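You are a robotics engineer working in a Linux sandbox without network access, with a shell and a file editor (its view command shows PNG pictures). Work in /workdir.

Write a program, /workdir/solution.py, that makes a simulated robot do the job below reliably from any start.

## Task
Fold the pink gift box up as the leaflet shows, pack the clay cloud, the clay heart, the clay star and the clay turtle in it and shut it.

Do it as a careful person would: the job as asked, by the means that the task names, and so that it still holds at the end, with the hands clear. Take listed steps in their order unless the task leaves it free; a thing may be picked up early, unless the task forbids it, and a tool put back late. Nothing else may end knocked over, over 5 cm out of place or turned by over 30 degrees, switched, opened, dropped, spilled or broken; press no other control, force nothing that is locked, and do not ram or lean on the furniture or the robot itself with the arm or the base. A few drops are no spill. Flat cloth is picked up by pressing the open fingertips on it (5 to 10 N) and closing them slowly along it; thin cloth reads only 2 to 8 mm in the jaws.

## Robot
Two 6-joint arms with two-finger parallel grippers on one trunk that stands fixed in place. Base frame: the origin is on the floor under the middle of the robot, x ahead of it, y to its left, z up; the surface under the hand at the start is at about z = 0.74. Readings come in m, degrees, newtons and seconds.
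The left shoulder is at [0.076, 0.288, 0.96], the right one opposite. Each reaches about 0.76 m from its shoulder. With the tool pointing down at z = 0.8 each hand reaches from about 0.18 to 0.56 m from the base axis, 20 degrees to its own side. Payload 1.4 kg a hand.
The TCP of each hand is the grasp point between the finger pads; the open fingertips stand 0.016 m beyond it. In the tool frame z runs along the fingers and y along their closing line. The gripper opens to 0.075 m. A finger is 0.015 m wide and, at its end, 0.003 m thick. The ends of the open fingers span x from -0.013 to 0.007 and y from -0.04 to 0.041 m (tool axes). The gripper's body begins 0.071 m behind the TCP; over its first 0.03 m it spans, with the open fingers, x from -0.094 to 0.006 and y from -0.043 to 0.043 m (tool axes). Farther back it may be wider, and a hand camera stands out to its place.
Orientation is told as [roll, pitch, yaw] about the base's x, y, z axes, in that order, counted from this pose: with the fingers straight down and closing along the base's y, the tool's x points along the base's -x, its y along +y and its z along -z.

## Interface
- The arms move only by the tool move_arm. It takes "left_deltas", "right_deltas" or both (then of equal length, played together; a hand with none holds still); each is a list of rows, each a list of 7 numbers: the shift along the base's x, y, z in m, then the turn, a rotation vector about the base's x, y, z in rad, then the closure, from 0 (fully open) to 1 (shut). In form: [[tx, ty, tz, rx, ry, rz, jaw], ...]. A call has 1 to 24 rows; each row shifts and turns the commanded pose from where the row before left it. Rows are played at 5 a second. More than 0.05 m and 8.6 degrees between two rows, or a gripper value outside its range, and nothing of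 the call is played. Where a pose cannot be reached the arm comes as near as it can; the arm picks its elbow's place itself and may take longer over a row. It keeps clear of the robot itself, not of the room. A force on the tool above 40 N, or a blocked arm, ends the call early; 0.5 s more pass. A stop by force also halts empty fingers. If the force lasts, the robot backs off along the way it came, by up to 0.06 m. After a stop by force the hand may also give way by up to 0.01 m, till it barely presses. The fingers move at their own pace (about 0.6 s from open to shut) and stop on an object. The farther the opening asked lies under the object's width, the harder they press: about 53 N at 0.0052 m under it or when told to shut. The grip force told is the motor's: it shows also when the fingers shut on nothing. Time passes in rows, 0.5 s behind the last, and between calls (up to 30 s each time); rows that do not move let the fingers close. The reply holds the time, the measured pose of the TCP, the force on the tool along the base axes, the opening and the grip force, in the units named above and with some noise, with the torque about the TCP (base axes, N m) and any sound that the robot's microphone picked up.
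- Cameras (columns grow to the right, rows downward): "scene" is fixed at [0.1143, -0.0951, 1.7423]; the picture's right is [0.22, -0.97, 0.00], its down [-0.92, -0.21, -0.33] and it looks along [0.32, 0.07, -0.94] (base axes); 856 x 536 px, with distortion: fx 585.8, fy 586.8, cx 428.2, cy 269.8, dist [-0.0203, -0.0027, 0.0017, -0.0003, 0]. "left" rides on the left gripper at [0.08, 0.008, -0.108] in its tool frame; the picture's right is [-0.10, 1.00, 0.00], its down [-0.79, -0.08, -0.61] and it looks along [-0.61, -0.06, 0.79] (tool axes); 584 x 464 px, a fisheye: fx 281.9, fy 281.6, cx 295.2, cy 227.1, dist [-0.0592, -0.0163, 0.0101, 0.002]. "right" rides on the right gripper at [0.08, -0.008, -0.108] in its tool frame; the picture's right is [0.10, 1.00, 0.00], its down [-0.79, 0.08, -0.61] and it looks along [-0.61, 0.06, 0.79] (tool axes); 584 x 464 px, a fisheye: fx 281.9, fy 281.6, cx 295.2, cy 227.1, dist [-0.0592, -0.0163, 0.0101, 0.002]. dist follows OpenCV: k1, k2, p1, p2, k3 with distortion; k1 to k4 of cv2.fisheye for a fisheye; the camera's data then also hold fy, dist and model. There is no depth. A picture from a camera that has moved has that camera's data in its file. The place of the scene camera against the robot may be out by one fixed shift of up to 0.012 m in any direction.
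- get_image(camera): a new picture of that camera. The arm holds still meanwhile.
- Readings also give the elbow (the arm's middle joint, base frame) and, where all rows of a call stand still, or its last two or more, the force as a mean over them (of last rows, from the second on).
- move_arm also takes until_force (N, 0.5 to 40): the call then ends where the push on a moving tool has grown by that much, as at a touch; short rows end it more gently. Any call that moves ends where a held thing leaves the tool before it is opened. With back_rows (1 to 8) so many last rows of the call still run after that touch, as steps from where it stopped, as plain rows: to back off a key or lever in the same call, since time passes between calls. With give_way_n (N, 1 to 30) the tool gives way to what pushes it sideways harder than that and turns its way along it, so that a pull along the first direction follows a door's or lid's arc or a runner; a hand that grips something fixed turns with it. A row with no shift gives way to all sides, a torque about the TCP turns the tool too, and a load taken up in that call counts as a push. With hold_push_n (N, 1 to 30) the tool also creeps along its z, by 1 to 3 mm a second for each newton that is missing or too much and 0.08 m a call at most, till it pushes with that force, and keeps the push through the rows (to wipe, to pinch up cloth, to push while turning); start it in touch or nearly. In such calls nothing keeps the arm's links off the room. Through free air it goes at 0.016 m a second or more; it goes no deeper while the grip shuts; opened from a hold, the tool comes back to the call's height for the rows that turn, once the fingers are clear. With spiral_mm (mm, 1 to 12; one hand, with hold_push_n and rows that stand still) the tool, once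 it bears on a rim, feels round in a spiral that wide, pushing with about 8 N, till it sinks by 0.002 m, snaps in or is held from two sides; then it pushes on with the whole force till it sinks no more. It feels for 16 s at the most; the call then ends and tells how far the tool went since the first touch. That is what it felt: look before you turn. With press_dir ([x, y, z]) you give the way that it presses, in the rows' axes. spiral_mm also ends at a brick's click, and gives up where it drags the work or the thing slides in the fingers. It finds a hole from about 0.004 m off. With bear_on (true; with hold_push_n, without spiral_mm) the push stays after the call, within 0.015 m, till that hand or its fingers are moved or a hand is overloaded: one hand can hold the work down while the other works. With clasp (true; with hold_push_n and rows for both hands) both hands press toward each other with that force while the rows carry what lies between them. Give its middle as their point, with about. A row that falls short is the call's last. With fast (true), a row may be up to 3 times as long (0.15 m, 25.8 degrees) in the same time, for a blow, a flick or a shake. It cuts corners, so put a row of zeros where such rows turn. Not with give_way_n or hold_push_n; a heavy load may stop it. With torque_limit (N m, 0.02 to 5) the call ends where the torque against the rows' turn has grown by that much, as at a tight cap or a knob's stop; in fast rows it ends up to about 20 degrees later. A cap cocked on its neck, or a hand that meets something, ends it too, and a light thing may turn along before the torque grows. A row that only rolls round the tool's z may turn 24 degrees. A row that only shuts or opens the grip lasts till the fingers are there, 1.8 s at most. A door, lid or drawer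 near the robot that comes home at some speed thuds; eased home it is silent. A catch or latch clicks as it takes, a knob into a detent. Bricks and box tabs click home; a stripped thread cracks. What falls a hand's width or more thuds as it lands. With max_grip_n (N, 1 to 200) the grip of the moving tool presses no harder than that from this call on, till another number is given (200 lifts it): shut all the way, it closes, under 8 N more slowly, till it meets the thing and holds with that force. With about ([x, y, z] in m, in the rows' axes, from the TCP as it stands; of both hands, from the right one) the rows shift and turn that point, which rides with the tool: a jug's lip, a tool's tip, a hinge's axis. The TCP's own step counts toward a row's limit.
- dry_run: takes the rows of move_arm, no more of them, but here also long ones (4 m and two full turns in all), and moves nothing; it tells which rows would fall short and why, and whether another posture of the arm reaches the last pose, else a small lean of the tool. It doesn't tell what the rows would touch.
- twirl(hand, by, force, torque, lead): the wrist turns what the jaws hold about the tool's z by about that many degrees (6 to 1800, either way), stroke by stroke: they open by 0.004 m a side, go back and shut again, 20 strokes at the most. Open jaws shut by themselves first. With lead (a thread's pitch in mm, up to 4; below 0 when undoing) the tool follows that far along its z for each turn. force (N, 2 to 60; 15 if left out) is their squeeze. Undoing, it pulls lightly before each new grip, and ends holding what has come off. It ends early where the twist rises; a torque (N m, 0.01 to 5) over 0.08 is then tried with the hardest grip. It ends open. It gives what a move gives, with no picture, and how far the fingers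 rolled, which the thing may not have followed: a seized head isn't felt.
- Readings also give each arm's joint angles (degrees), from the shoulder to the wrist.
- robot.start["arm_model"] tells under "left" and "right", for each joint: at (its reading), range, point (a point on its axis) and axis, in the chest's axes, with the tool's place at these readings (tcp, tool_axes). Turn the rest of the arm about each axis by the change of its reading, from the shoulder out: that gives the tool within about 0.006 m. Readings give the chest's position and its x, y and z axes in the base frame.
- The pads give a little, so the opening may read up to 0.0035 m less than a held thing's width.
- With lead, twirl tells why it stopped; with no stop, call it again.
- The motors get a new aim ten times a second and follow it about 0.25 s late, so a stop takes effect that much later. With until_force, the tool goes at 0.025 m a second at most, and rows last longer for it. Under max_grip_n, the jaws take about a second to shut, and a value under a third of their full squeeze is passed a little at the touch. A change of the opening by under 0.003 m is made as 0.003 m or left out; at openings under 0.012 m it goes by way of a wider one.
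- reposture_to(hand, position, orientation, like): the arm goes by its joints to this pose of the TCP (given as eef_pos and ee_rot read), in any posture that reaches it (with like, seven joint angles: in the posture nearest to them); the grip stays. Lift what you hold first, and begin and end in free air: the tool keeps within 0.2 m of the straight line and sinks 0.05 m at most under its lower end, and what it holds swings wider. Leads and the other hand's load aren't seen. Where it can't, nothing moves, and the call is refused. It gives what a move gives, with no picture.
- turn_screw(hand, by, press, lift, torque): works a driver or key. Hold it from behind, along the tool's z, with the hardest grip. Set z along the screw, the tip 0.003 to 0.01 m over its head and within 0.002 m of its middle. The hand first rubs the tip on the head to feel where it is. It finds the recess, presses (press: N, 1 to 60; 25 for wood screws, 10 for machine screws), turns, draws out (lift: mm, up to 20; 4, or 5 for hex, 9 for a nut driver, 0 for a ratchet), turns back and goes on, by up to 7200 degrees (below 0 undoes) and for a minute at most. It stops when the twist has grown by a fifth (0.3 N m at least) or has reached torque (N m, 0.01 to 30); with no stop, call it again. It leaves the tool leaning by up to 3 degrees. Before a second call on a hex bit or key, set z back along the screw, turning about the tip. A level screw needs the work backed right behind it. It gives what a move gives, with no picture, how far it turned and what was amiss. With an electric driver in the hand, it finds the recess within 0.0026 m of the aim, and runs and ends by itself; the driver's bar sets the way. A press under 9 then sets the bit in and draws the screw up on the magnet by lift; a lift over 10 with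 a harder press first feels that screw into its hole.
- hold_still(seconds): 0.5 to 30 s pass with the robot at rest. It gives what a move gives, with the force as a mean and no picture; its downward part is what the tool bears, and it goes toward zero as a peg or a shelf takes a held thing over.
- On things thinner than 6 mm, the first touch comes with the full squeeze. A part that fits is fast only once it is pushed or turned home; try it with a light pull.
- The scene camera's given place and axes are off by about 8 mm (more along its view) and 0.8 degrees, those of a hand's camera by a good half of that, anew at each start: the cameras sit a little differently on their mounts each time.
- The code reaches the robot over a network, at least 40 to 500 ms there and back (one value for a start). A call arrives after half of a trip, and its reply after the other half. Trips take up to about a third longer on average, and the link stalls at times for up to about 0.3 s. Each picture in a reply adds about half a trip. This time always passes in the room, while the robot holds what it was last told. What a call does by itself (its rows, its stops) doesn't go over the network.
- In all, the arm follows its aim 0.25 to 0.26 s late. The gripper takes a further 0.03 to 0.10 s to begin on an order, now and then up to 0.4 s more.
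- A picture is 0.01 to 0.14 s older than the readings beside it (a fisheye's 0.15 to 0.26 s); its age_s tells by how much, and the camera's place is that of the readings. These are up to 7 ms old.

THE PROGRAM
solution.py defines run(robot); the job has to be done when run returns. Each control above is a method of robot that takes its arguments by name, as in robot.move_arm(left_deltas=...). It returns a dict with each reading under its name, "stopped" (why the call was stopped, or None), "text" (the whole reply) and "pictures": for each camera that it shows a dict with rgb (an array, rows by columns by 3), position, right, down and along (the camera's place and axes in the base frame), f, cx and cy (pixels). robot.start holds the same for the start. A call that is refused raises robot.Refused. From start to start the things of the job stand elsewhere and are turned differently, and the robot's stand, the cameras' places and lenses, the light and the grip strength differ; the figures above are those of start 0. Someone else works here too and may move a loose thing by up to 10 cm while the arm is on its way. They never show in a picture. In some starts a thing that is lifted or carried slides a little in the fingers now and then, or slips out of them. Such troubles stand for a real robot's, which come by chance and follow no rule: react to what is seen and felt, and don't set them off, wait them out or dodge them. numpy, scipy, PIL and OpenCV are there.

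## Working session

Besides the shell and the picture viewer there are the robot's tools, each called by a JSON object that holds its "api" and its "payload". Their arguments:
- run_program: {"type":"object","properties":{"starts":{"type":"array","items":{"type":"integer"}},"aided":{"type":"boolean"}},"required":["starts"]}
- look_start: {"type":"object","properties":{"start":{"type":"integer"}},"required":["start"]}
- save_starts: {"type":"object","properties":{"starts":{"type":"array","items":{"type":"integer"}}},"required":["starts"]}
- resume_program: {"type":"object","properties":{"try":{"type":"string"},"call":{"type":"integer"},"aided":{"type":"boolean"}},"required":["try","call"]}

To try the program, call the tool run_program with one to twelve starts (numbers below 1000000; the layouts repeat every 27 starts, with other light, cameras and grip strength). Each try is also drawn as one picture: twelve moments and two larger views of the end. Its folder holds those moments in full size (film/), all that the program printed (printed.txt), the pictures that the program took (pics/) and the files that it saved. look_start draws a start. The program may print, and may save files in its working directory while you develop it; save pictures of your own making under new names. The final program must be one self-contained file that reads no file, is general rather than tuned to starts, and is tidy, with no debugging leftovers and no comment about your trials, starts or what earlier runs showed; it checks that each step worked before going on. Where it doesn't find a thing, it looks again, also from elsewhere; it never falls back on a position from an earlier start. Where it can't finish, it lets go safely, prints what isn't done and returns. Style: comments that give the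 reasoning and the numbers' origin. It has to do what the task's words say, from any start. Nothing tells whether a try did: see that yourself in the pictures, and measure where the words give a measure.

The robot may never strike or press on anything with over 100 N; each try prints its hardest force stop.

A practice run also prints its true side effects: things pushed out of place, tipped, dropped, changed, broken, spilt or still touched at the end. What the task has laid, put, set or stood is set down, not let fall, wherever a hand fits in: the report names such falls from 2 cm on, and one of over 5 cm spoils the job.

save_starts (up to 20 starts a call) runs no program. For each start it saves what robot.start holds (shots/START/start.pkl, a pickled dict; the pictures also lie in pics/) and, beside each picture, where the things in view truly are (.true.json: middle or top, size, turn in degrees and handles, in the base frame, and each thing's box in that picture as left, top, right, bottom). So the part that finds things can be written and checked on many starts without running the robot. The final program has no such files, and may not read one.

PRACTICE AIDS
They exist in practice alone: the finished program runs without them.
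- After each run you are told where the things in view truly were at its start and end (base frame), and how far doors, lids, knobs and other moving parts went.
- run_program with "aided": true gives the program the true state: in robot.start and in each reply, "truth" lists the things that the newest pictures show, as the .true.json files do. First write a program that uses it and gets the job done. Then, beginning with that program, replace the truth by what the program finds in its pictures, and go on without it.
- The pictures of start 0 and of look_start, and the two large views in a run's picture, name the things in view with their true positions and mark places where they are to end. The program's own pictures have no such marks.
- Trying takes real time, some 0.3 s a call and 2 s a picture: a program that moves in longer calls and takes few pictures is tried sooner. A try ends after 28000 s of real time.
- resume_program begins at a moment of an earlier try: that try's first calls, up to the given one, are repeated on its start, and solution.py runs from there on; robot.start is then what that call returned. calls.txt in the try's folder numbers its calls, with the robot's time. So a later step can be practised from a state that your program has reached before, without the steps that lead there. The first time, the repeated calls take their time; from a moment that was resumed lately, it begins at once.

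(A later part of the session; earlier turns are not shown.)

```bash
cd /workdir; sed -n 1,260p src/f_steps.py
```

```text
# ---------------------------------------------------------------------------
# The leaflet's steps
# ---------------------------------------------------------------------------
PROP = 58  # degrees by which the flat blank is tilted at first
PROPPED = 15  # a side that rests at this angle lets a finger get under it
SQUEEZE = 10.5  # N against its cut edge meanwhile
BACK = kept(90 - 22)  # where the back wall rests; led by the lid's far end, it lags by 22 degrees
TRAY = {name: 90 for name in FOLDS if name.endswith(("side", "front ear", "front", "rim", "inner"))}  # once locked
DWELL = 7  # s; a crease takes about this long to keep what it can of a fold


def ray(degrees):
    """In crease axes: the way that a panel points at this angle."""
    sin, cos = sincos(degrees)
    return np.array([cos, 0, sin])


class Stance:
    """Poses of a hand whose jaws open across a crease of the floor, in the card's axes."""

    def __init__(self, name, facing, lean, along=0.0):
        self.name, self.axes = name, PANELS[name].axes
        self.facing, self.lean, self.along = facing, lean, along

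    def aim(self, place, rise, finger=0.0, force=(0, 0, 0), opening=None):
        """Puts a fingertip at a place in the crease's axes; the hand rises from it at this angle.

        finger: -1 for the outer finger, 1 for the inner one, 0 for the middle between them.
        """
        sin, cos = sincos(self.lean)
        z = self.facing * LEFT * sin - ray(rise) * cos
        x = -self.facing * LEFT * cos - ray(rise) * sin
        y = np.cross(z, x)
        # A leaning finger touches with its corner on the camera's side.
        point = TIP + [0.006 * (self.lean > 0), finger * (opening or 0) / 2 * (y @ ray(rise + 90)), 0]
        tool = pose(np.column_stack([x, y, z]), place + self.along * LEFT) @ shift(-point)
        return Aim(tool, force, point, opening).within(self.axes)

    def at_edge(self, angle, force=(0, 0, 0), off=(0, 0, 0)):
        """The outer finger against a side's cut edge, with the blank tilted about the opposite side's crease."""
        place = 0.2045 * ray(angle) - 0.153 * AHEAD - CARD / 2 * ray(angle + 90)
        return self.aim(place + off, 80 + 0.3 * angle, -1, force, 0.025)

    def lifting(self, angle, squeeze):
        """Friction on the edge holds half of the squeeze; the far crease yields to 1.5 N there."""
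        return self.at_edge(angle, np.interp(angle, [0, 13], [-3, 1.5]) * ray(angle + 90) - squeeze * ray(angle))


def propped(shape, name, angle):
    """The blank tilted up about a side's crease, while that side stays on the table."""
    return shape.bent({name: angle}).at(hinge(PANELS[name].crease, PANELS[name].axis, -angle))


# Rolling the front over, step by step: the front's angle, that of rim and inner wall together, how far out on the
# inner wall the inner fingertip is (mm), how the hand rises from it, and the opening (mm; 0 puts the outer finger
# against the front). The front comes up till it meets the ears. Rim and inner wall have equally strong creases 7 mm
# apart; the rim's is to yield first, so the finger keeps near it and then slides down the inner wall, pulling at it.
CURL = [(32, 0, 20, 58, 22), (50, 0, 20, 63, 34), (65, 0, 22, 68, 40), (78, 4, 26, 70, 40), (88, 12, 30, 70, 44),
        (89, 32, 30, 68, 58), (89, 52, 28, 66, 68), (89, 70, 22, 64, 68), (88, 86, 19, 62, 64), (87, 102, 21, 62, 52),
        (87, 118, 25, 64, 0), (87, 134, 30, 70, 0)]


# A wall that was rolled over before has sprung back to a hook, which the open jaws take from above.
CURL_AGAIN = [(50, 105, 45, 62, 70), (70, 115, 36, 62, 66), *CURL[-3:]]


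def curl(stance, front, turned, out, rise, opening):
    place = (0.051 * ray(front) + 0.007 * ray(front + min(0.85 * turned, 90)) + out / 1000 * ray(front + turned)
             - CARD / 2 * ray(front + turned + 90) + 0.003 * max(0, 1 - turned / 90) * AHEAD)
    touching = (CARD / 2 - place @ ray(front - 90)) / sincos(rise + 90 - front)[0]
    return stance.aim(place, rise, 1, opening=opening / 1000 or touching)


def lid_at(shape, swing):
    """As the lid is pushed, the back wall goes first, till it meets the ears."""
    lid = max(shape.angles["lid"], swing - 88)
    return shape.bent({"back": swing - lid, "lid": lid})


# The lid is shut with the jaws as a fork over the bend between lid and flap. One fingertip bears on the lid, and the
# other finger's pad lies flat on the flap, which is thus bent by just 180 degrees less the hand's slant to the lid.
SLANT = 62
ALONE = 116  # from this swing of back and lid together, the table's friction can hold the box


def fork(stance, shape, swing, opening, out=0.042, slant=SLANT):
    """The fingertip on the lid is so far from the bend. Early on, the finger's pad carries the lid's end."""
    rise = max(swing, ALONE) - slant
    lid = inverse(stance.axes) @ lid_at(shape, swing).axes("lid")
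    out -= max(0, rise - swing) / 4000  # while the flap points at the hand's body
    place = apply(lid, np.array([0.1535, 0, -CARD / 2])) - out * ray(max(swing, rise))
    # Either crease takes 0.26 N m at most, 0.12 m from the fork. A push along the lid turns that force downward.
    force = np.interp(swing - shape.angles["back"] - shape.angles["lid"], [0, 55, 68], [0, 1.5, 2.2])
    push = np.interp(swing, [ALONE, 140, 180], [4, 1.8, 0]) * (opening < OPEN)
    return stance.aim(place, rise, -1, force * lid[:3, 2] - push * lid[:3, 0], opening)


class Folder(Worker):
    def plan_first_side(self, name, held, slides=()):
        shape, ways = self.shape(), []
        # The crease lags 9 degrees behind the finger, and the blank's weight takes 5 of those that it keeps.
        keeps = shape.angles[held] if shape.angles[held] >= PROPPED else kept(PROP - 9)
        first = 2 * (shape.angles[held] >= PROPPED)  # a side that has kept a fold props the blank without a lift
        high, low = propped(shape, held, PROP), propped(shape, held, keeps - 5)
        shapes = [shape, high, low, low, shape.bent({name: 55, held: keeps})]
        for arm, facing, lean, slant, twist in itertools.product(self.arms, (1, -1), (0, 15), (14, 26, 38), (0, 12, 24)):
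            stance, grip = Stance(name, facing, lean), pinch(name, 0, 0.026, -facing * slant, -facing)
            loads = [stance.lifting(angle, SQUEEZE) for angle in (0, PROP)]
            taking = low.bent({name: max(twist, shape.angles[name])}).frames[name] @ grip
            taking = shift(apply(low.frames[name] @ grip, TIP) - apply(taking, TIP)) @ taking
            tools = [loads[0].tool, loads[1].tool, backed(taking, HOVER), taking, shapes[-1].frames[name] @ grip]
            ways.append(Way(arm, tools[first:], shapes[first:], [0.025, 0.025, 0.06, 0.06, 0.003][first:], NAMES,
                            twist / 200, name=name, held=held, stance=stance, loads=loads[first:] + [Aim(taking)]))
        spot = PANELS[held].crease[:2] + 0.014 * PANELS[held].outward[:2]
        return self.choose(ways, self.presses([spot], [propped(shape, held, 0), high, low][first:], 14), slides)

    def first_side(self):
        """Nothing stands up yet to be gripped, and no finger gets under the flat card.

        So one hand holds a side down, and the other lifts the whole blank by the opposite cut edge, till that side's
        crease keeps it propped up. Then it pinches the raised side in the air.
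        """
        pairs = [pair for pair in (SIDES, SIDES[::-1]) if self.card.angles[pair[0]] < self.card.angles[pair[1]] + 6]
        try:
            _, way, helper, *_ = self.best_of(lambda pair: self.plan_first_side(*pair), pairs)
        except Trouble:
            slides = self.any_slides()
            return self.bring(self.best_of(lambda pair: self.plan_first_side(*pair, slides), pairs))
        arm, low, flat = way.arm, way.shapes[-2], self.card.angles[way.held] < PROPPED
        self.park(*self.arms)
        if flat:
            self.hover(arm, way.stance.at_edge(0, off=(0.02, 0, 0.025)).tool, 0.025)
        self.press(helper)
        # If the finger slips, the edge has mostly kept a little height, and the next lift gets under it.
        if flat and not any(self.prop_up(way, helper.arm) for _ in range(3)):
            raise Trouble("the blank slips off the finger")
        self.believe(self.card.bent({way.held: way.shapes[-1].angles[way.held]}))
        self.travel(arm, self.card.frame @ way.tools[-3], OPEN, card=low.at(self.card.frame @ low.frame))
        self.move({arm: self.on_card(way.tools[-2])})
        self.clamp(arm)
        self.lift_off(helper.arm)
        self.move({arm: self.on_card(Aim(way.tools[-1], -2 * UP))})
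        self.fold_side(arm, way.name, 55)

    def prop_up(self, way, helper):
        """One lift by the cut edge; tells whether the finger has kept it to the top."""
        def edge(*where, **more):
            return self.on_card(way.stance.at_edge(*where, **more))

        arm, hold, rest = way.arm, helper.aim, way.shapes[2].angles[way.held]
        lifts = [self.on_card(way.stance.lifting(angle, SQUEEZE)) for angle in np.linspace(0, PROP, 9)]
        self.move({arm: edge(0, off=(0.016, 0, 0.015))})
        # The fingertip has to meet the edge at its very foot, so it stays pressed on the table till it is there.
        self.move({arm: [edge(0, (0, 0, -down), (0.008, 0, 0)) for down in (0, 6)]}, step=0.005)
        self.move({arm: edge(0, (-SQUEEZE, 0, -6)), helper: hold.pushing(hold.force - 0.3 * lifts[0].force * [1, 1, 0])},
                  step=0.004, rest=1)
        for part, angle in ((lifts[:4], 3 / 8 * PROP), (lifts[4:], PROP)):
            self.move({arm: part}, step=0.006)
            if norm(apply(arm.tool, arm.point) - apply(arm.aim.tool, arm.point)) > 0.03:
                self.move({arm: [edge(angle, off=(0, 0, 0.015)), edge(angle, off=(0.03, 0, 0.015))], helper: hold})
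                return False
        self.wait(DWELL)
        self.move({arm: [edge(PROP - 14, -4 * ray(PROP - 14)), edge(rest + 8), edge(rest + 8, off=(0.02, 0, 0.012))],
                   helper: hold})
        return True

    def fold_side(self, arm, name, now):
        """Folds a pinched side far over, so that it rests upright; the table bears the floor."""
        self.believe(self.card.bent({name: now}))
        grip = inverse(self.card.frames[name]) @ arm.aim.tool
        self.holder = Way(arm, np.eye(4), [self.shape()], wall=name, grip=grip)
        self.park(self.other(arm))
        top, deepest, rest = 141, 152, 90
        shapes = [self.shape().bent({name: angle}) for angle in (now, rest, 115, top)]
        way = Way(arm, [shape.frames[name] @ grip for shape in shapes], shapes, touches=NAMES, wall=name, grip=grip)
        self.bring(self.choose([way], slides=self.slides([way])))

        def aims(first, last, down):
            return [Aim(self.card.bent({name: angle}).frames[name] @ grip, -down * UP, opening=0)
                    for angle in np.linspace(first, last, 9)[1:]]

        self.move({arm: aims(now, top, 3)})
        # The hand's body can go no lower, but a side that leans out lifts its ears into the rim's way. So the jaws
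        # open a little, and the upper fingertip presses the side on, till its free edge lies on the lower finger.
        corners = apply(inverse(PANELS[name].axes) @ grip, TIP + np.outer([-0.009, 0.006], AHEAD))
        out, axes = corners[:, 0].min(), self.card.frame @ PANELS[name].axes
        opening = CARD + (0.051 - out) * sincos(deepest - top)[0]
        lower = out * (ray(deepest) - ray(top)) + (opening - CARD) / 2 * ray(top + 90)
        self.loosely(arm, Aim(shift(axes[:3, :3] @ lower) @ arm.aim.tool, axes[:3, :3] @ (24 * ray(deepest + 104)),
                              opening=opening), step=0.003, rest=2)
        self.wait(DWELL)
        back = aims(top, rest, 1)
        self.loosely(arm, back[0], step=0.004, rest=2)
        self.move({arm: back[1:] + aims(rest, rest, 0)[:1]}, step=0.016)
        self.check_grip(arm)
        # On the way its ears have borne on the flat front and back, and stand a little outward now.
        ears = {ear: -10 for ear in FOLDS if PANELS[ear].parent == name and self.card.angles[ear] < 30}
        self.believe(self.card.bent({name: rest} | ears), 0.008)

    def pinch_ways(self, name, grips, paths, costs=None, twisted=False):
        """Each grip on a panel with each path of shapes. If twisted, the hand comes turned as for the second shape."""
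        ways = []
        for shapes, cost in zip(paths, costs or [0] * len(paths)):
            frames = np.array([shape.frames[name] for shape in shapes])
            result = {fold: angle for fold, angle in shapes[-1].angles.items() if angle != self.card.angles[fold]}
            for grip in grips:
                tools = frames @ grip
                if twisted:
                    tools[0] = shift(apply(tools[0], TIP) - apply(tools[1], TIP)) @ tools[1]
                tools = [backed(tools[0], HOVER), *tools, backed(tools[-1], HOVER)]
                openings = [AROUND] * 2 + [0.003] * (len(shapes) - 1) + [0.03]
                ways += [Way(arm, tools, [shapes[0], *shapes, shapes[-1]], openings, [name], cost, name=name, grip=grip,
                             twisted=twisted, tilted=shapes[0].frame[2, 2] < 0.999, result=result) for arm in self.arms]
        return ways

    def follow(self, way, shapes, **options):
        """Leads the pinched panel through these shapes; the holding hand keeps the floor on the table."""
        fine = [a.toward(b, share) for a, b in zip(shapes, shapes[1:]) for share in (0.25, 0.5, 0.75, 1)]
        self.move({way.arm: [self.on_card(shape.frames[way.name] @ way.grip) for shape in fine],
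                   self.holder.arm: [self.holding(shape) for shape in fine]}, **options)
        self.check_grip(way.arm)

    def note_hold(self):
        """A look may have shifted the card as believed; the holding hand is not to drag it after."""
        self.holder.actual = inverse(self.card.frames[self.holder.wall]) @ self.holder.arm.aim.tool

    def holding(self, shape):
        down = 3 * (shape.frame[2, 2] > 0.999)
        return self.on_card(Aim(shape.frames[self.holder.wall] @ self.holder.actual, -down * UP))

    def pinch_first(self, way):
        """Takes a panel between the fingers; gives the shapes that it is to go through from there."""
        arm, shape = way.arm, self.shape()
        self.move({self.holder.arm: self.holder.arm.aim.pushing(-3 * UP)})
        self.hover(arm, way.tools[0], OPEN if way.tilted else AROUND)
        self.note_hold()
        # A panel that lies on the table is got at by tilting the card with the holding hand.
        if way.tilted:
            self.move({self.holder.arm: [self.holding(shape.toward(way.shapes[0], share)) for share in (0.25, 0.5, 0.75, 1)]})
        self.move({arm: [self.on_card(tool) for tool in way.tools[:2]]})
        self.settle(arm, 0.003)
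        self.clamp(arm, self.on_card(way.tools[1 + way.twisted]))
        return way.shapes[1 + way.twisted:-1]

    def plan_crease(self, ways, walls, slides=None):
        return self.choose(ways, self.wall_grips(walls, ways[0].shapes if ways[0].tilted else None),
                           slides or self.any_slides())

    def crease(self, plan, strained=()):
        """Pinches a panel, leads it through its path, dwells at the last but one shape and lets it go at the last."""
        way = plan.way
        self.bring(plan)
        shapes = self.pinch_first(way)
        self.follow(way, shapes[:-1], step=0.016)
        self.wait(DWELL)
        self.follow(way, shapes[-2:], step=0.022)
        self.open_and_leave(way.arm)
        self.believe(self.card.bent(way.result), 0.005, strained)
```

```bash
cd /workdir; sed -n 260,500p src/f_steps.py; cat dev/tj.py dev/tj.sh dev/build.sh; cat dev/x_log.py
```

```text
        self.believe(self.card.bent(way.result), 0.005, strained)
        self.look(way.arm)

    def second_side(self, name):
        """The second side has kept enough of a fold for a finger to get under it, just above the table."""
        shape, axes, ways = self.shape(), PANELS[name].axes, []
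        edge = 0.051 * ray(shape.angles[name])
        for pitch in (35, 45, 55):
            depth = np.clip((edge[2] - 0.005) / sincos(pitch)[0], 0.014, 0.025)
            tips = edge - depth * ray(pitch) + (AROUND / 2 - 0.002) * ray(pitch + 90)
            grips = [pinch(name, 0, 0.051 - depth, slant, np.sign(slant)) for slant in (-38, -28, -18, 18, 28, 38)]
            path = [shape, shape.bent({name: pitch}), shape.bent({name: 55})]
            for way in self.pinch_ways(name, grips, [path], [10 * (0.025 - depth)], twisted=True):
                under = shift(apply(axes, tips) - apply(way.tools[1], TIP)) @ way.tools[1]
                way.tools = np.array([shift(0.025 * axes[:3, 0]) @ backed(under, 0.035), under, *way.tools[2:]])
                ways.append(way)
        plan = self.plan_crease(ways, [SIDES[name == SIDES[0]]])
        way = plan.way
        self.bring(plan)
        self.follow(way, self.pinch_first(way))
        self.move({way.arm: way.arm.aim.pushing(-3 * UP)})
        self.let_go()
        self.fold_side(way.arm, name, 55)

    def side(self, name):
        if self.card.angles[name] > 35:
            grips = [way for way in self.wall_grips([name]) if abs(way.grip[2, 3]) < 1]
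            way = max(grips, key=lambda way: self.margins(way, self.card.frame[None])[0])
            self.take(way)
            self.fold_side(way.arm, name, self.card.angles[name])
        else:
            self.second_side(name)

    def ears(self, names):
        """Step 3: folds whichever of these ears is the easiest to get at."""
        shape, slides = self.shape(), self.any_slides()

        def plan(name):
            # The back wall jams on ears that stand out; the front is rolled over them with more force.
            now, top = shape.angles[name], 152 if "back" in name else 142
            outer = np.sign(PANELS[name].axis[1] * -PANELS[name].crease[1])  # which way the ear's top edge lies
            grips = [pinch(name, 0, 0.04, outer * slant, outer * flip)
                     for slant, flip in ((90, 1), (102, 1), (114, 1), (78, 1), (66, 1), (62, -1), (50, -1))]
            twists = (0, 15, 28)
            paths = [[shape.bent({name: angle}) for angle in (now, now + twist, 90, top, kept(top))] for twist in twists]
            ways = self.pinch_ways(name, grips, paths, [twist / 200 for twist in twists], twisted=True)
            return self.plan_crease(ways, [side for side in SIDES if side != PANELS[name].parent], slides)

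        self.crease(self.best_of(plan, names))

    def raise_front(self):
        """Step 4. The hand on a side lifts the blank's front end, so that the other can pinch the front by a corner."""
        shape = self.shape()
        shapes = [shape.bent({"front": angle}).at(hinge(np.array([0.33, 0, 0]), LEFT, pitch))
                  for angle, pitch in ((shape.angles["front"], 9), (30, 5), (55, 0), (78, 0), (kept(72), 0))]
        grips = [pinch("front", 0.054 * s, 0.032, slant * s, flip)
                 for s in (1, -1) for slant in (30, 38, 46, 54) for flip in (1, -1)]
        ways = self.pinch_ways("front", grips, [shapes])
        for way in ways:
            way.touches = ["front", "rim", "inner"]
        self.crease(self.plan_crease(ways, SIDES))

    def front(self):
        """Step 5: rim and inner wall roll over the ears, and the tabs click."""
        shape, ways = self.shape(), []
        up = shape.bent({"front": 85})
        over = shape.bent({"front": 88, "rim": 90, "inner": 90})
        # The front stays upright only if the tabs stand on the floor.
        turned = shape.angles["rim"] + shape.angles["inner"]
        steps = CURL if turned < 60 else CURL_AGAIN if shape.angles["front"] < 78 else CURL[-1:]
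        for arm, facing, lean, along in itertools.product(self.arms, (1, -1), (0, 14, 26), (-0.02, 0, 0.02)):
            stance = Stance("front", facing, lean, along)
            aims = [curl(stance, *steps[0]).within(shift(-0.04 * AHEAD if turned < 60 else 0.04 * UP)),
                    *(curl(stance, *CURL[n]) for n in (4, 8, -1)),
                    stance.aim(0.004 * UP, 90, opening=0.009)]
            ways.append(Way(arm, [aim.tool for aim in aims], [shape, up, up, over, over],
                            [aim.opening for aim in aims], NAMES, abs(along) + lean / 400, stance=stance))
        plan = self.choose(ways, self.presses(list(itertools.product((0.02, 0.04), (-0.025, 0.025))), [shape], 20), self.any_slides())
        way, helper, arm, stance = plan.way, plan.helper, plan.way.arm, plan.way.stance
        self.bring(plan)
        self.let_go()
        self.park(arm)
        self.press(helper)
        self.hover(arm, way.tools[0], way.openings[0])
        force = np.zeros(3)
        self.believe(self.card.bent({"front": kept(85)}))
        for step in steps:
            force = self.steer(arm, self.on_card(curl(stance, *step)), force)
        self.lock(arm, stance)

    def lock(self, arm, stance):
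        """Squeezes the rolled wall together and presses its tabs into their slots."""
        def wall(inward, height, down=0, opening=0):
            return self.on_card(stance.aim(np.array([-inward, 0, height]), 90, 0, -down * UP, opening))

        # The tabs have to ride over the floor, and friction locks them unless the finger is at the inner wall's foot.
        self.loosely(arm, [self.on_card(stance.aim(np.array([-0.026, 0, 0.005]), 90, 1, -down * UP, 0.029))
                           for down in (9, 0)], step=0.005)
        arm.wanted_opening = 0
        self.loosely(arm, arm.aim, rest=5, max_grip_n=40)
        self.loosely(arm, wall(0.0035, 0.005), step=0.005, rest=2)
        # The soft arm has gone to where the wall really is.
        felt = (arm.tool - arm.aim.tool)[:3, 3] @ self.card.frame[:3, 0]
        self.believe(self.card.at(self.card.frame @ shift(felt * AHEAD)))
        # Sliding down with a light grip, the pads draw the tabs into the slots; without that the wall springs back.
        loose = arm.opening + 0.003
        for _ in range(3):
            self.loosely(arm, wall(0.0035, 0.005, 0, loose), rest=2)
            self.loosely(arm, wall(0.0035, 0.017, 0, loose), rest=1)
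            self.loosely(arm, wall(0.0035, 0.017), rest=6, max_grip_n=13)
            self.loosely(arm, [wall(0.0035, 0.003, down) for down in (24, 24, 5)], step=0.005)
            if self.locked:
                break
        self.loosely(arm, wall(0.0035, 0.004, 0, 0.02), rest=3)
        self.believe(self.card.bent(TRAY), doubt=4)
        # The rim still slopes up to its inner crease; that ridge is pressed level.
        for inward in (0.0055, 0.008, 0.003):
            self.move({arm: wall(inward, 0.068, opening=arm.wanted_opening)})
            self.jaws(arm, 0)
            self.settle(arm)
            self.move({arm: [wall(inward, 0.052, down) for down in (0, 8, 15, 22)]}, step=0.005, rest=2)
            self.lift_off(arm)
            if self.locked:
                break
        else:
            raise Trouble("the tabs have not clicked")
        self.lift_off(self.other(arm))

    def back(self):
        """Step 6. The hand on the front wall tilts the tray, so that the other can pinch the lid's far end."""
        shape = self.shape()
        flat = shape.angles["back"] + shape.angles["lid"] < 15
        start = shape.at(hinge(np.array([-0.083, 0, 0]), -LEFT, 15)) if flat else shape
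        shapes = [start] + [shape.bent({"back": angle}) for angle in (26, 60, 90, BACK)]
        grips = [pinch("flap", along, 0.012, slant, flip) for along in (-0.03, 0.03)
                 for slant in (-75, -55, -35, -15, 15, 35, 55, 75) for flip in (1, -1)]
        ways = self.pinch_ways("flap", grips, [shapes])
        for way in ways:
            way.touches = ["flap", "lid"]
        self.crease(self.plan_crease(ways, ["front"]))

    def wing(self, name):
        """Step 7. A wing that rests short of square lands on a side's top edge, so it is folded far over."""
        shape, now, top = self.shape(), self.card.angles[name], 158
        end = PANELS[name].axis[0]  # along the crease, which way the lid's end lies
        # Only at the wing's outer corner is there room for a finger inside so deep a fold.
        grips = [pinch(name, -end * 0.04, out, -end * slant, -end)
                 for out, slant in ((0.034, 70), (0.033, 62), (0.031, 52), (0.029, 42))]
        paths, costs = [], []
        # The pinch also leads the springy lid, so that the wrist can reach the whole way; led far down, it stays down.
        for first, last in itertools.product((-12, 0, 18, 36), repeat=2):
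            steps = [(now, 0), (now + 8, 0), (now + 20, first), (85, (first + last) / 2), (top, last), (kept(top), 0)]
            # Deep in the fold the hand's body brushes the flat flap, which gives way.
            paths.append([shape.bent({"flap": shape.angles["flap"] - 25 * (angle == top), name: angle,
                                      "back": shape.angles["back"] + more}) for angle, more in steps])
            costs.append(sum(max(more / 800, -more / 120) for more in (first, last)))
        ways = self.pinch_ways(name, grips, paths, costs, twisted=True)
        for way in ways:
            way.touches = [name, "lid", "flap"]
        self.crease(self.plan_crease(ways, ["front"]), ["back", "lid"])

    def flap(self):
        """Step 7. The flap is left well short of square, as only its spring against the inner wall holds the lid."""
        shape, now, back, top = self.shape(), self.card.angles["flap"], self.card.angles["back"], 127
        grips = [pinch("flap", along, 0.025, slant, flip) for along in (-0.02, 0, 0.02)
                 for slant in (-38, -28, -15, 0, 15, 28, 38) for flip in (1, -1)]
        paths, costs = [], []
        for first, last in itertools.product((back, back + 18, back + 36), (BACK - 7, BACK - 14)):
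            steps = [(now, back), (now + 8, back), (now + 20, first), (70, (first + last) / 2), (top, last),
                     (kept(top), min(back, BACK))]
            # Deep in the fold the hand's body may brush the wings, which give way.
            paths.append([shape.bent({"flap": angle, "back": swing} | {wing: 80 for wing in WINGS if angle == top})
                          for angle, swing in steps])
            costs.append((first - back) / 800 + (BACK - 7 - last) / 60)
        ways = self.pinch_ways("flap", grips, paths, costs, twisted=True)
        self.crease(self.plan_crease(ways, ["front"]), ["back", "lid", *WINGS])

    def shut(self):
        """Step 8. One hand holds the front wall till the lid is well past upright; the other does the rest alone."""
        shape = self.shape()
        first = min(shape.angles["back"] + shape.angles["lid"], ALONE)
        # At 169 degrees the flap is 14 mm inside the box, and the finger on it is just over the rim.
        inside, wedged = 169, 0.039
        swings = [first - 8, first, *np.maximum(first, [70, 95]), ALONE, 140, inside, 180]
        shapes = [lid_at(shape, max(swing, first)) for swing in swings]
        ways = []
        for arm, facing, lean, along in itertools.product(self.arms, (1, -1), (0, 12, 24, 36), (-0.02, 0.02)):
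            stance = Stance("back", facing, lean, along)
            aims = [fork(stance, shape, swing, wedged if swing > ALONE else OPEN) for swing in swings[:-1]]
            aims.append(fork(stance, shape, 180, OPEN, slant=94))
            ways.append(Way(arm, [aim.tool for aim in aims], shapes, [aim.opening for aim in aims], NAMES,
                            lean / 300, stance=stance))
        plan = self.choose(ways, self.wall_grips(["front"], shapes[:5]), self.any_slides())
        arm, stance = plan.way.arm, plan.way.stance
        self.bring(plan)
        holder = self.holder.arm
        self.move({holder: holder.aim.pushing(-3 * UP)})
        self.hover(arm, backed(plan.way.tools[0], 0.02), OPEN)
        self.move({arm: [self.on_card(fork(stance, shape, swing, OPEN)) for swing in np.linspace(first - 8, ALONE, 12)]},
                  max_grip_n=12)
        self.loosely(arm, self.on_card(fork(stance, shape, ALONE, wedged)), step=0.004)
        arm.wanted_opening = 0.032
        self.loosely(arm, arm.aim, rest=4)
        self.believe(lid_at(shape, ALONE).at(self.card.frame))
        self.let_go()
        self.park(holder)
        for swing in np.linspace(ALONE, inside, 7)[1:]:
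            # With the pad flat on the flap, the opening tells how deep the bend is in the fork.
            opening = arm.opening
            out = (opening - 0.75 * CARD) / sincos(SLANT)[0]
            aim = self.on_card(fork(stance, shape, swing, opening, out))
            self.loosely(arm, Aim(aim.tool, aim.force, aim.point), step=0.008)
        # The jaws open ahead of the hand's turn, which lifts the one finger over the rim; else they would cant.
        self.loosely(arm, [self.on_card(fork(stance, shape, inside + lower, min(OPEN, opening + wider), out, slant))
                           for lower, wider, slant in ((0, 0.004, SLANT), (0, 0.011, 68), (1, 0.02, 82), (3, 0.03, 90))],
                     step=0.004)
        down = self.on_card(fork(stance, shape, 180, OPEN, out, 94))
        self.loosely(arm, [down, down.pushing(-12 * UP)], step=0.006, rest=2)
        self.wait(DWELL)
        self.lift_off(arm)
        self.check_lid()

    def press_lid(self):
        """A lid that stands ajar with its flap inside is pressed home."""
        shape = self.shape()
        way = self.choose(self.presses([(-0.045, -0.02), (-0.045, 0.02)], [lid_at(shape, 180)], 14, 0.054),
                          slides=()).way
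        way.tools = shift(0.03 * UP) @ way.tools
        self.park(self.other(way.arm))
        self.press(way)
        self.wait(DWELL)
        self.lift_off(way.arm)
        self.check_lid()

    def check_lid(self):
        """From straight above, an open tray looks much like a shut box; so it is looked at from all round."""
        self.believe(self.card.bent({"back": 88, "lid": 90, "flap": 88}), 0.005, ["back", "lid"], 30)
        self.look_round()
"""whole job in the twin, with rendered pictures: tj.py START [k=v ...]"""
import sys,time
exec(open('/workdir/dev/twin.py').read())
import pickle as pk
for _f in ('c_arm','d_sight','e_work','f_steps','g_job'): exec(compile(open(f'/workdir/src/{_f}.py').read(),_f,'exec'))
exec(open('/workdir/dev/x_truth.py').read().split('\n')[5])
N=int(sys.argv[1]); O=dict(a.split('=') for a in sys.argv[2:]); os.makedirs(f'/tmp/tw{N}',exist_ok=True)
SAVE=f'/tmp/tw{N}/'; LOG=SAVE+'log.txt'; open(LOG,'w'); GUARD=O.get('guard','0')=='1'
STOP=lambda s,r,name: O.get('stop','#') in name or r.clock>float(O.get('t',2000))
exec(compile(open('/workdir/dev/x_log.py').read(),'x_log','exec'))
RAYS={}
def render(s,cam,p):
    v=View(p); h,w=p['rgb'].shape[:2]; m,d=s.m,s.d
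    if cam not in RAYS: RAYS[cam]=v.rays(np.stack(np.meshgrid(np.arange(w),np.arange(h)),-1).reshape(-1,2))
    F=v.frame@shift([.005,-.006,.008]) if cam=='scene' else s.frame(cam)@s.mount_true[cam]
    r=np.ascontiguousarray(RAYS[cam]@F[:3,:3].T); ids=np.zeros(len(r),'int32'); dist=np.zeros(len(r)); nr=np.zeros(3*len(r))
        if m.geom(g).name.endswith(('cam','stalk')): m.geom(g).group=3 if m.geom(g).name.startswith(cam) else 0
    mujoco.mj_multiRay(m,d,F[:3,3].copy(),r.ravel(),np.array([1,1,1,0,1,1],'uint8'),True,-1,ids,dist,nr,len(r),5); nr=nr.reshape(-1,3)
    col=np.full((m.ngeom+1,3),35.); col[-1]=120; col[m.geom('table').id]=200,190,172; card=np.zeros(m.ngeom+1,bool)
    for k in NAMES+['tab1','tab-1']: col[m.geom(k).id]=175,112,118; card[m.geom(k).id]=True
    for k in FIG: col[m.geom(k).id]=FIG[k][1]
    c=col[ids]; z=d.xmat[m.geom_bodyid[ids]].reshape(-1,3,3)[:,:,2]; edge=card[ids]&(np.abs(dot(z,nr))<.5)
    # creases are round and pink
    b=m.geom_bodyid[ids[edge]]; loc=np.einsum('nji,nj->ni',d.xmat[b].reshape(-1,3,3),F[:3,3]+r[edge]*dist[edge,None]+.001*nr[edge]-d.xpos[b])
    edge[np.flatnonzero(edge)[np.any([q.holds(loc) for q in PANELS.values()],0)]]=False
    c[edge]=110,100,92; c*=(.7+.3*nr@unit([-.2,.2,.9]))[:,None]
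    if cam!='scene': c[RAYS[cam][:,2]<np.cos(1.1)]=0
    return (cv2.GaussianBlur(c.reshape(h,w,3),(0,0),.6)+s.rng.normal(size=(h,w,3))*2).clip(0,255).astype('uint8')
def find_leaflet(s,P):
    a,b=np.array(LEAF[N%27]).reshape(2,2); d=unit(b-a); A=np.array([[d[1],-d[0]],d]); s.leaflet=A,np.array([A@a-.015,A@b+[.15,.015]]); return np.array([[*a,0],[*b,0]])
Sight.find_leaflet=find_leaflet
W=Twin(N,err=float(O.get('err',2)),stiff=float(O.get('stiff',1)),mu=float(O.get('mu',.4))); W.render=render
_n=Job.next_step
def next_step(s):
    if W.hits: log('  HITS',W.hits); W.hits={}
    return _n(s)
Job.next_step=next_step
t0=time.time(); run(W); log('wall %.0f'%(time.time()-t0),'peak %.0f'%W.peak,W.angles(),{k:apply(inverse(W.frame()),W.frame(k)[:3,3]).round(3).tolist() for k in FIG})
pk.dump(W.film,open(SAVE+'film.pkl','wb'))
#!/bin/sh
# tj.sh "starts" opts : twin runs, two at a time
cd /workdir; S="$1"; shift; for n in $S; do echo $n; done | xargs -P 2 -I{} sh -c "timeout 540 python dev/tj.py {} $* > /tmp/o{}.txt 2>&1; cat /tmp/o{}.txt | tail -5"
#!/bin/sh
# build.sh [python line with dev settings]   |   build.sh final
cd /workdir; cat src/[a-g]_*.py > solution.py
[ "$1" = final ] || { echo "$1" >> solution.py; cat dev/x_log.py >> solution.py; }
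python3 -m py_compile solution.py


# ---- development logging ----
import pickle, builtins, os, traceback, time
np.set_printoptions(suppress=True,linewidth=200,precision=3)
GUARD=globals().get('GUARD',True); LOG=globals().get('LOG','log.txt'); STOP=globals().get('STOP',None); RESUME=globals().get('RESUME',None); SAVE=globals().get('SAVE','')
def log(*a): builtins.print(*a,file=open(LOG,'a'))
def print(*a):
    log(*a)
    if LOG=='log.txt': builtins.print(' '.join(map(str,a))[:130])
TRUE_={'front wall':'front','wall top':'rim','inner wall':'inner','back wall':'back','lid flap':'flap','left lid wing':'left wing','right lid wing':'right wing'}
def short(k): return ''.join(w[0] for w in k.split()) if ' ' in k else k
def parse(T):
    out={'angles':{},'figs':{}}
    for t in T or ():
        n=t['name']
        if n=='pink gift box': out['place']=np.array([*t['centre'][:2],(t['yaw']+270)%360-180]); out['tilt']=t['tilt']
        elif n.startswith('clay'): out['figs'][n[5:]]=np.array(t['centre'])
        elif 'now' in t: out['angles'][TRUE_.get(n[14:],n[14:])]=t['now']
    return out
class Counted:
    def __init__(s,robot,n=0): s.r=robot; s.n=n; s.start=robot.start; s.Refused=robot.Refused; s.clock=0; s.truth=None; s.moves=[]; s.job=None
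    def __getattr__(s,k):
        def f(**kw):
            s.n+=1; r=getattr(s.r,k)(**kw); s.clock=r.get('clock',s.clock)
            if k=='get_image': s.truth=r.get('truth'); s.pic={a:b for a,b in r['pictures'][kw['camera']].items() if a!='rgb' or SAVE}
            elif k!='dry_run':
                ex={a:b for a,b in r.items() if not a.startswith(('left_','right_','chest','left joints','right joints')) and a not in('text','clock','truth','pictures','stops so far') and not a.startswith(('stopped in','head pan','hardest press')) and b}
                if ex: log('   !!',s.n,str(ex)[:300])
                fr=[f.name for f in traceback.extract_stack()[:-1] if f.name not in('play','move','work','run','<lambda>','f','<module>')][-3:]
                s.moves.append(dict(n=s.n,clock=s.clock,by=fr,r={a:b for a,b in r.items() if a.startswith(('left_','right_'))},card=s.job.card and (s.job.card.frame,s.job.card.angles),aim={a.name:(a.aim.tool,a.force,a.point,a.wanted_opening,a.offsets) for a in s.job.arms}))
            return r
        return f
LOOKS=[]
_picture=Sight.picture
def picture(s,arm,pic=None):
    p=_picture(s,arm,pic); r=s.robot; p.truth=parse(r.truth)
    p.entry=dict(n=r.n,cam=arm.name if arm else 'scene',pic=r.pic,truth=p.truth,arms={a.name:(a.joints,a.goal,a.offsets,a.mount,a.opening,a.wanted_opening) for a in s.arms}); LOOKS.append(p.entry); return p
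Sight.picture=picture
def errors(s,T):
    d=flat_place(s.card.frame)-T.get('place',flat_place(s.card.frame)); d[2]=(d[2]+180)%360-180
    return d,{k:s.card.angles[k]-v for k,v in T['angles'].items()}
_fit=Sight.fit_all; FITS=[]
def fit(s,*a): FITS.append(_fit(s,*a)); return FITS[-1]
Sight.fit_all=fit
_study=Sight.study
def study(s,ps,*a):
    p=ps[0]; p.entry['prior']=(s.state.copy(),s.covariance.copy()); p.entry['held']=bool(s.holder); p.entry['with']=[q.entry['n'] for q in ps]; FITS.clear(); ok=_study(s,ps,*a); T=dict(angles={})
    for q in ps[::-1]: T['angles'].update(q.truth['angles']); T.update({k:v for k,v in q.truth.items() if k!='angles'})
    d,da=errors(s,T); p.entry['post']=s.state.copy(); f=max(FITS,key=lambda f:f.score)
    log('   look',s.robot.n,''.join(q.entry['cam'][0] for q in ps),'BAD' if not ok else 'ok' if f.good else 'fair','%d/%d'%(f.right,f.wrong),*(['x%d'%len(FITS)] if len(FITS)>1 else []),(d*[1e3,1e3,1]).round().astype(int),*(['tilt',T['tilt']] if T.get('tilt',0)>1 else []),' '.join('%s=%.0f%+.0f'%(short(k),T['angles'][k],v) for k,v in da.items() if abs(v)>4.5))
    return ok
Sight.study=study
_choose=Worker.choose
def choose(s,*a,**k):
    t=time.time(); p=_choose(s,*a,**k); w,h=p.way,p.helper
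    log('   plan',getattr(w,'name',''),w.arm.name,flat_place(p.frame).round(2),'score %.2f'%p.score,h and (h.wall,round(h.cost,2)),'%.1fs'%(time.time()-t)); return p
Worker.choose=choose
_allows=Worker.robot_allows
def allows(s,*a):
    ok=_allows(s,*a)
    if not ok: log('   refused by dry run')
    return ok
Worker.robot_allows=allows
def peek(s,arm,tag):
    s.robot.get_image(camera=arm.name if arm else 'scene'); T=parse(s.robot.truth); LOOKS.append(dict(n=s.robot.n,cam=arm.name if arm else 'scene',pic=s.robot.pic,truth=T,arms={a.name:(a.joints,a.goal,a.offsets,a.mount,a.opening,a.wanted_opening) for a in s.arms}))
    d,da=errors(s,T); log('   peek',s.robot.n,tag,(d*[1e3,1e3,1]).round().astype(int),'tilt',T.get('tilt'),' '.join('%s=%.0f'%(short(k),v) for k,v in sorted(T['angles'].items()) if abs(v)>3))
if globals().get('PEEK'):
    def wrap(cls,name,when):
        f=getattr(cls,name)
        def g(s,*a,**k):
            if name=='wait':
                f(s,*a,**k)
                if a[0]>=DWELL: peek(s,s.holder and s.other(s.holder.arm) if 'crease' in [x.name for x in traceback.extract_stack()] else s.holder and s.holder.arm,'dwell')
                return
            peek(s,a[0],name); return f(s,*a,**k)
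        setattr(cls,name,g)
    wrap(Worker,'clamp',0); wrap(Rig,'wait',1)
if globals().get('STEERPEEK'):
    _steer=Rig.steer
    def steer(s,arm,*a,**k):
        f=_steer(s,arm,*a,**k); peek(s,arm,'steer'); return f
    Rig.steer=steer
    _loosely=Rig.loosely
    def loosely(s,arm,*a,**k):
        _loosely(s,arm,*a,**k)
        if traceback.extract_stack()[-2].name=='lock': peek(s,arm,'squeeze op %.1f g %.1f'%(arm.opening*1e3,arm.grip))
    Rig.loosely=loosely
    _off=Worker.lift_off
    def off(s,arm):
        if traceback.extract_stack()[-2].name in('lock','shut'): peek(s,arm,'off')
        _off(s,arm)
    Worker.lift_off=off
    _leave=Worker.open_and_leave
    def leave(s,arm):
        if 'front' in [x.name for x in traceback.extract_stack()]: peek(s,arm,'leave')
        _leave(s,arm)
    Worker.open_and_leave=leave
if globals().get('MOVEPEEK'):
    _move=Rig.move
    def move(s,paths,*a,**k):
        _move(s,paths,*a,**k); st=[x.name for x in traceback.extract_stack()[-3:-1]]
        if st[1] in MOVEPEEK or st[1]=='loosely' and st[0] in MOVEPEEK: peek(s,None,'move')
    Rig.move=move
_rebase=Arm.rebase
def rebase(s):
    miss=gap(s.chain.forward(s.goal)[0],s.reading)
    if norm(miss*[1,1,1,.2,.2,.2])>.008: log('   rebase',JOB.robot.n,s.name,(miss[:3]*1e3).round(),np.degrees(miss[3:]).round(1))
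    _rebase(s)
Arm.rebase=rebase
_withdraw=Job.withdraw; TROUBLES=[]
def withdraw(s):
    e=sys.exc_info()
    if e[2]: TROUBLES.append(1); log('   at',s.robot.n,[(f.name,f.lineno) for f in traceback.extract_tb(e[2])[1:]])
    _withdraw(s)
Job.withdraw=withdraw
import sys
_next=Job.next_step
def dump(s): pickle.dump(dict(looks=LOOKS,moves=s.robot.moves),open(SAVE+'log.pkl','wb'))
def next_step(s):
    step=_next(s); r=s.robot; T=parse(r.truth)
    if s.card:
        log('  state',flat_place(s.card.frame).round(3),' '.join('%s=%.0f'%(short(k),a) for k,a in s.card.angles.items() if abs(a)>3))
        if step and ('aside' in step[0] or 'pack' in step[0] or 'first' in step[0]):
            for e in LOOKS: T['figs'].update(e['truth']['figs'])
            log('  figs',' '.join('%s %s%s'%(k,(f.place[:2]*1e3).round().astype(int),((f.place-T['figs'].get(k,f.place))[:2]*1e3).round().astype(int)) for k,f in s.figures.items()))
        if len(LOOKS)==13 and not RESUME: log('  survey',(errors(s,LOOKS[0]['truth'])[0]*[1e3,1e3,1]).round(),'leaflet',s.leaflet and (np.array([s.leaflet[1][0],[s.leaflet[1][0,0],s.leaflet[1][1,1]]])@s.leaflet[0]).ravel().round(2),'left_end %.2f'%s.left_end,[np.degrees(a.offsets).round(1).tolist() for a in s.arms])
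    log('STEP',r.n,'t=%.0f'%r.clock,step and step[0]); dump(s)
    s.robot=None; pickle.dump(s,open(SAVE+'job%d.pkl'%r.n,'wb')) if not SAVE else None; s.robot=r
    if STOP and step and STOP(s,r,step[0]): print('DEV STOP before',step[0]); raise SystemExit_
    return step
Job.next_step=next_step
class Loader(pickle.Unpickler):
    def find_class(s,m,n): return globals()[n] if n in('Job','Arm','Chain','Card','Figure','Way','Stance') else super().find_class(m,n)
def _reduce(s):
    return dict.fromkeys,([],),None
class Saver(pickle.Pickler):
    def persistent_id(s,o): return o.__name__ if isinstance(o,type) and o.__name__ in('Job','Arm','Chain','Card','Figure','Way','Stance') else None
Loader.persistent_load=lambda s,n: globals()[n]
_dump=pickle.dump
class pickle_:
    load=staticmethod(lambda f: Loader(f).load()); dump=staticmethod(lambda o,f: Saver(f).dump(o))
pickle=pickle_
_init=Job.__init__
def init(s,robot):
    global RESUME
    if isinstance(RESUME,list):
        def dist(c):
            L=[m for m in pickle.load(open('/workdir/runs/%s/log.pkl'%c[0],'rb'))['moves'] if m['n']<=c[1]][-1]
            return abs(L['clock']-robot.start['clock'])/100+sum(norm(np.subtract(L['r'][k],robot.start[k])) for k in('left_eef_pos','right_eef_pos'))*10
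        RESUME=min(RESUME,key=dist); log('resumed',RESUME)
    if RESUME:
        s.__dict__.update(pickle.load(open('/workdir/runs/%s/job%d.pkl'%RESUME,'rb')).__dict__); s.robot=Counted(robot,RESUME[1])
        s.fickle=0
        for a in s.arms if not getattr(s,'mid',None) else (): a.doubts=[1,1/2,1/3]
    else: _init(s,Counted(robot))
    s.robot.job=s; globals()['JOB']=s
Job.__init__=init
_lock=Folder.lock
def lock(s,arm,stance):
    r=s.robot; s.mid=(arm,stance); log('MID',r.n); s.robot=None
    if not SAVE: pickle.dump(s,open('job%d.pkl'%r.n,'wb'))
    s.robot=r; s.mid=None; _lock(s,arm,stance)
Folder.lock=lock
_next2=Job.next_step
def next2(s):
    if getattr(s,'mid',None): m=s.mid; return 'rolling the front over',lambda: s.lock(*m),['front','rim','inner']
    return _next2(s)
Job.next_step=next2
_run=run
class SystemExit_(Exception): pass
def run(robot):
    try: _run(robot)
    except SystemExit_: pass
    except Exception: print(traceback.format_exc()[-1200:])
    dump(JOB)
if globals().get('NOPACK'):
    _next3=Job.next_step
    def next3(s):
        if s.card and s.locked and s.card.angles['flap']>60: s.taken=set(FIGURES)
        return _next3(s)
    Job.next_step=next3
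```

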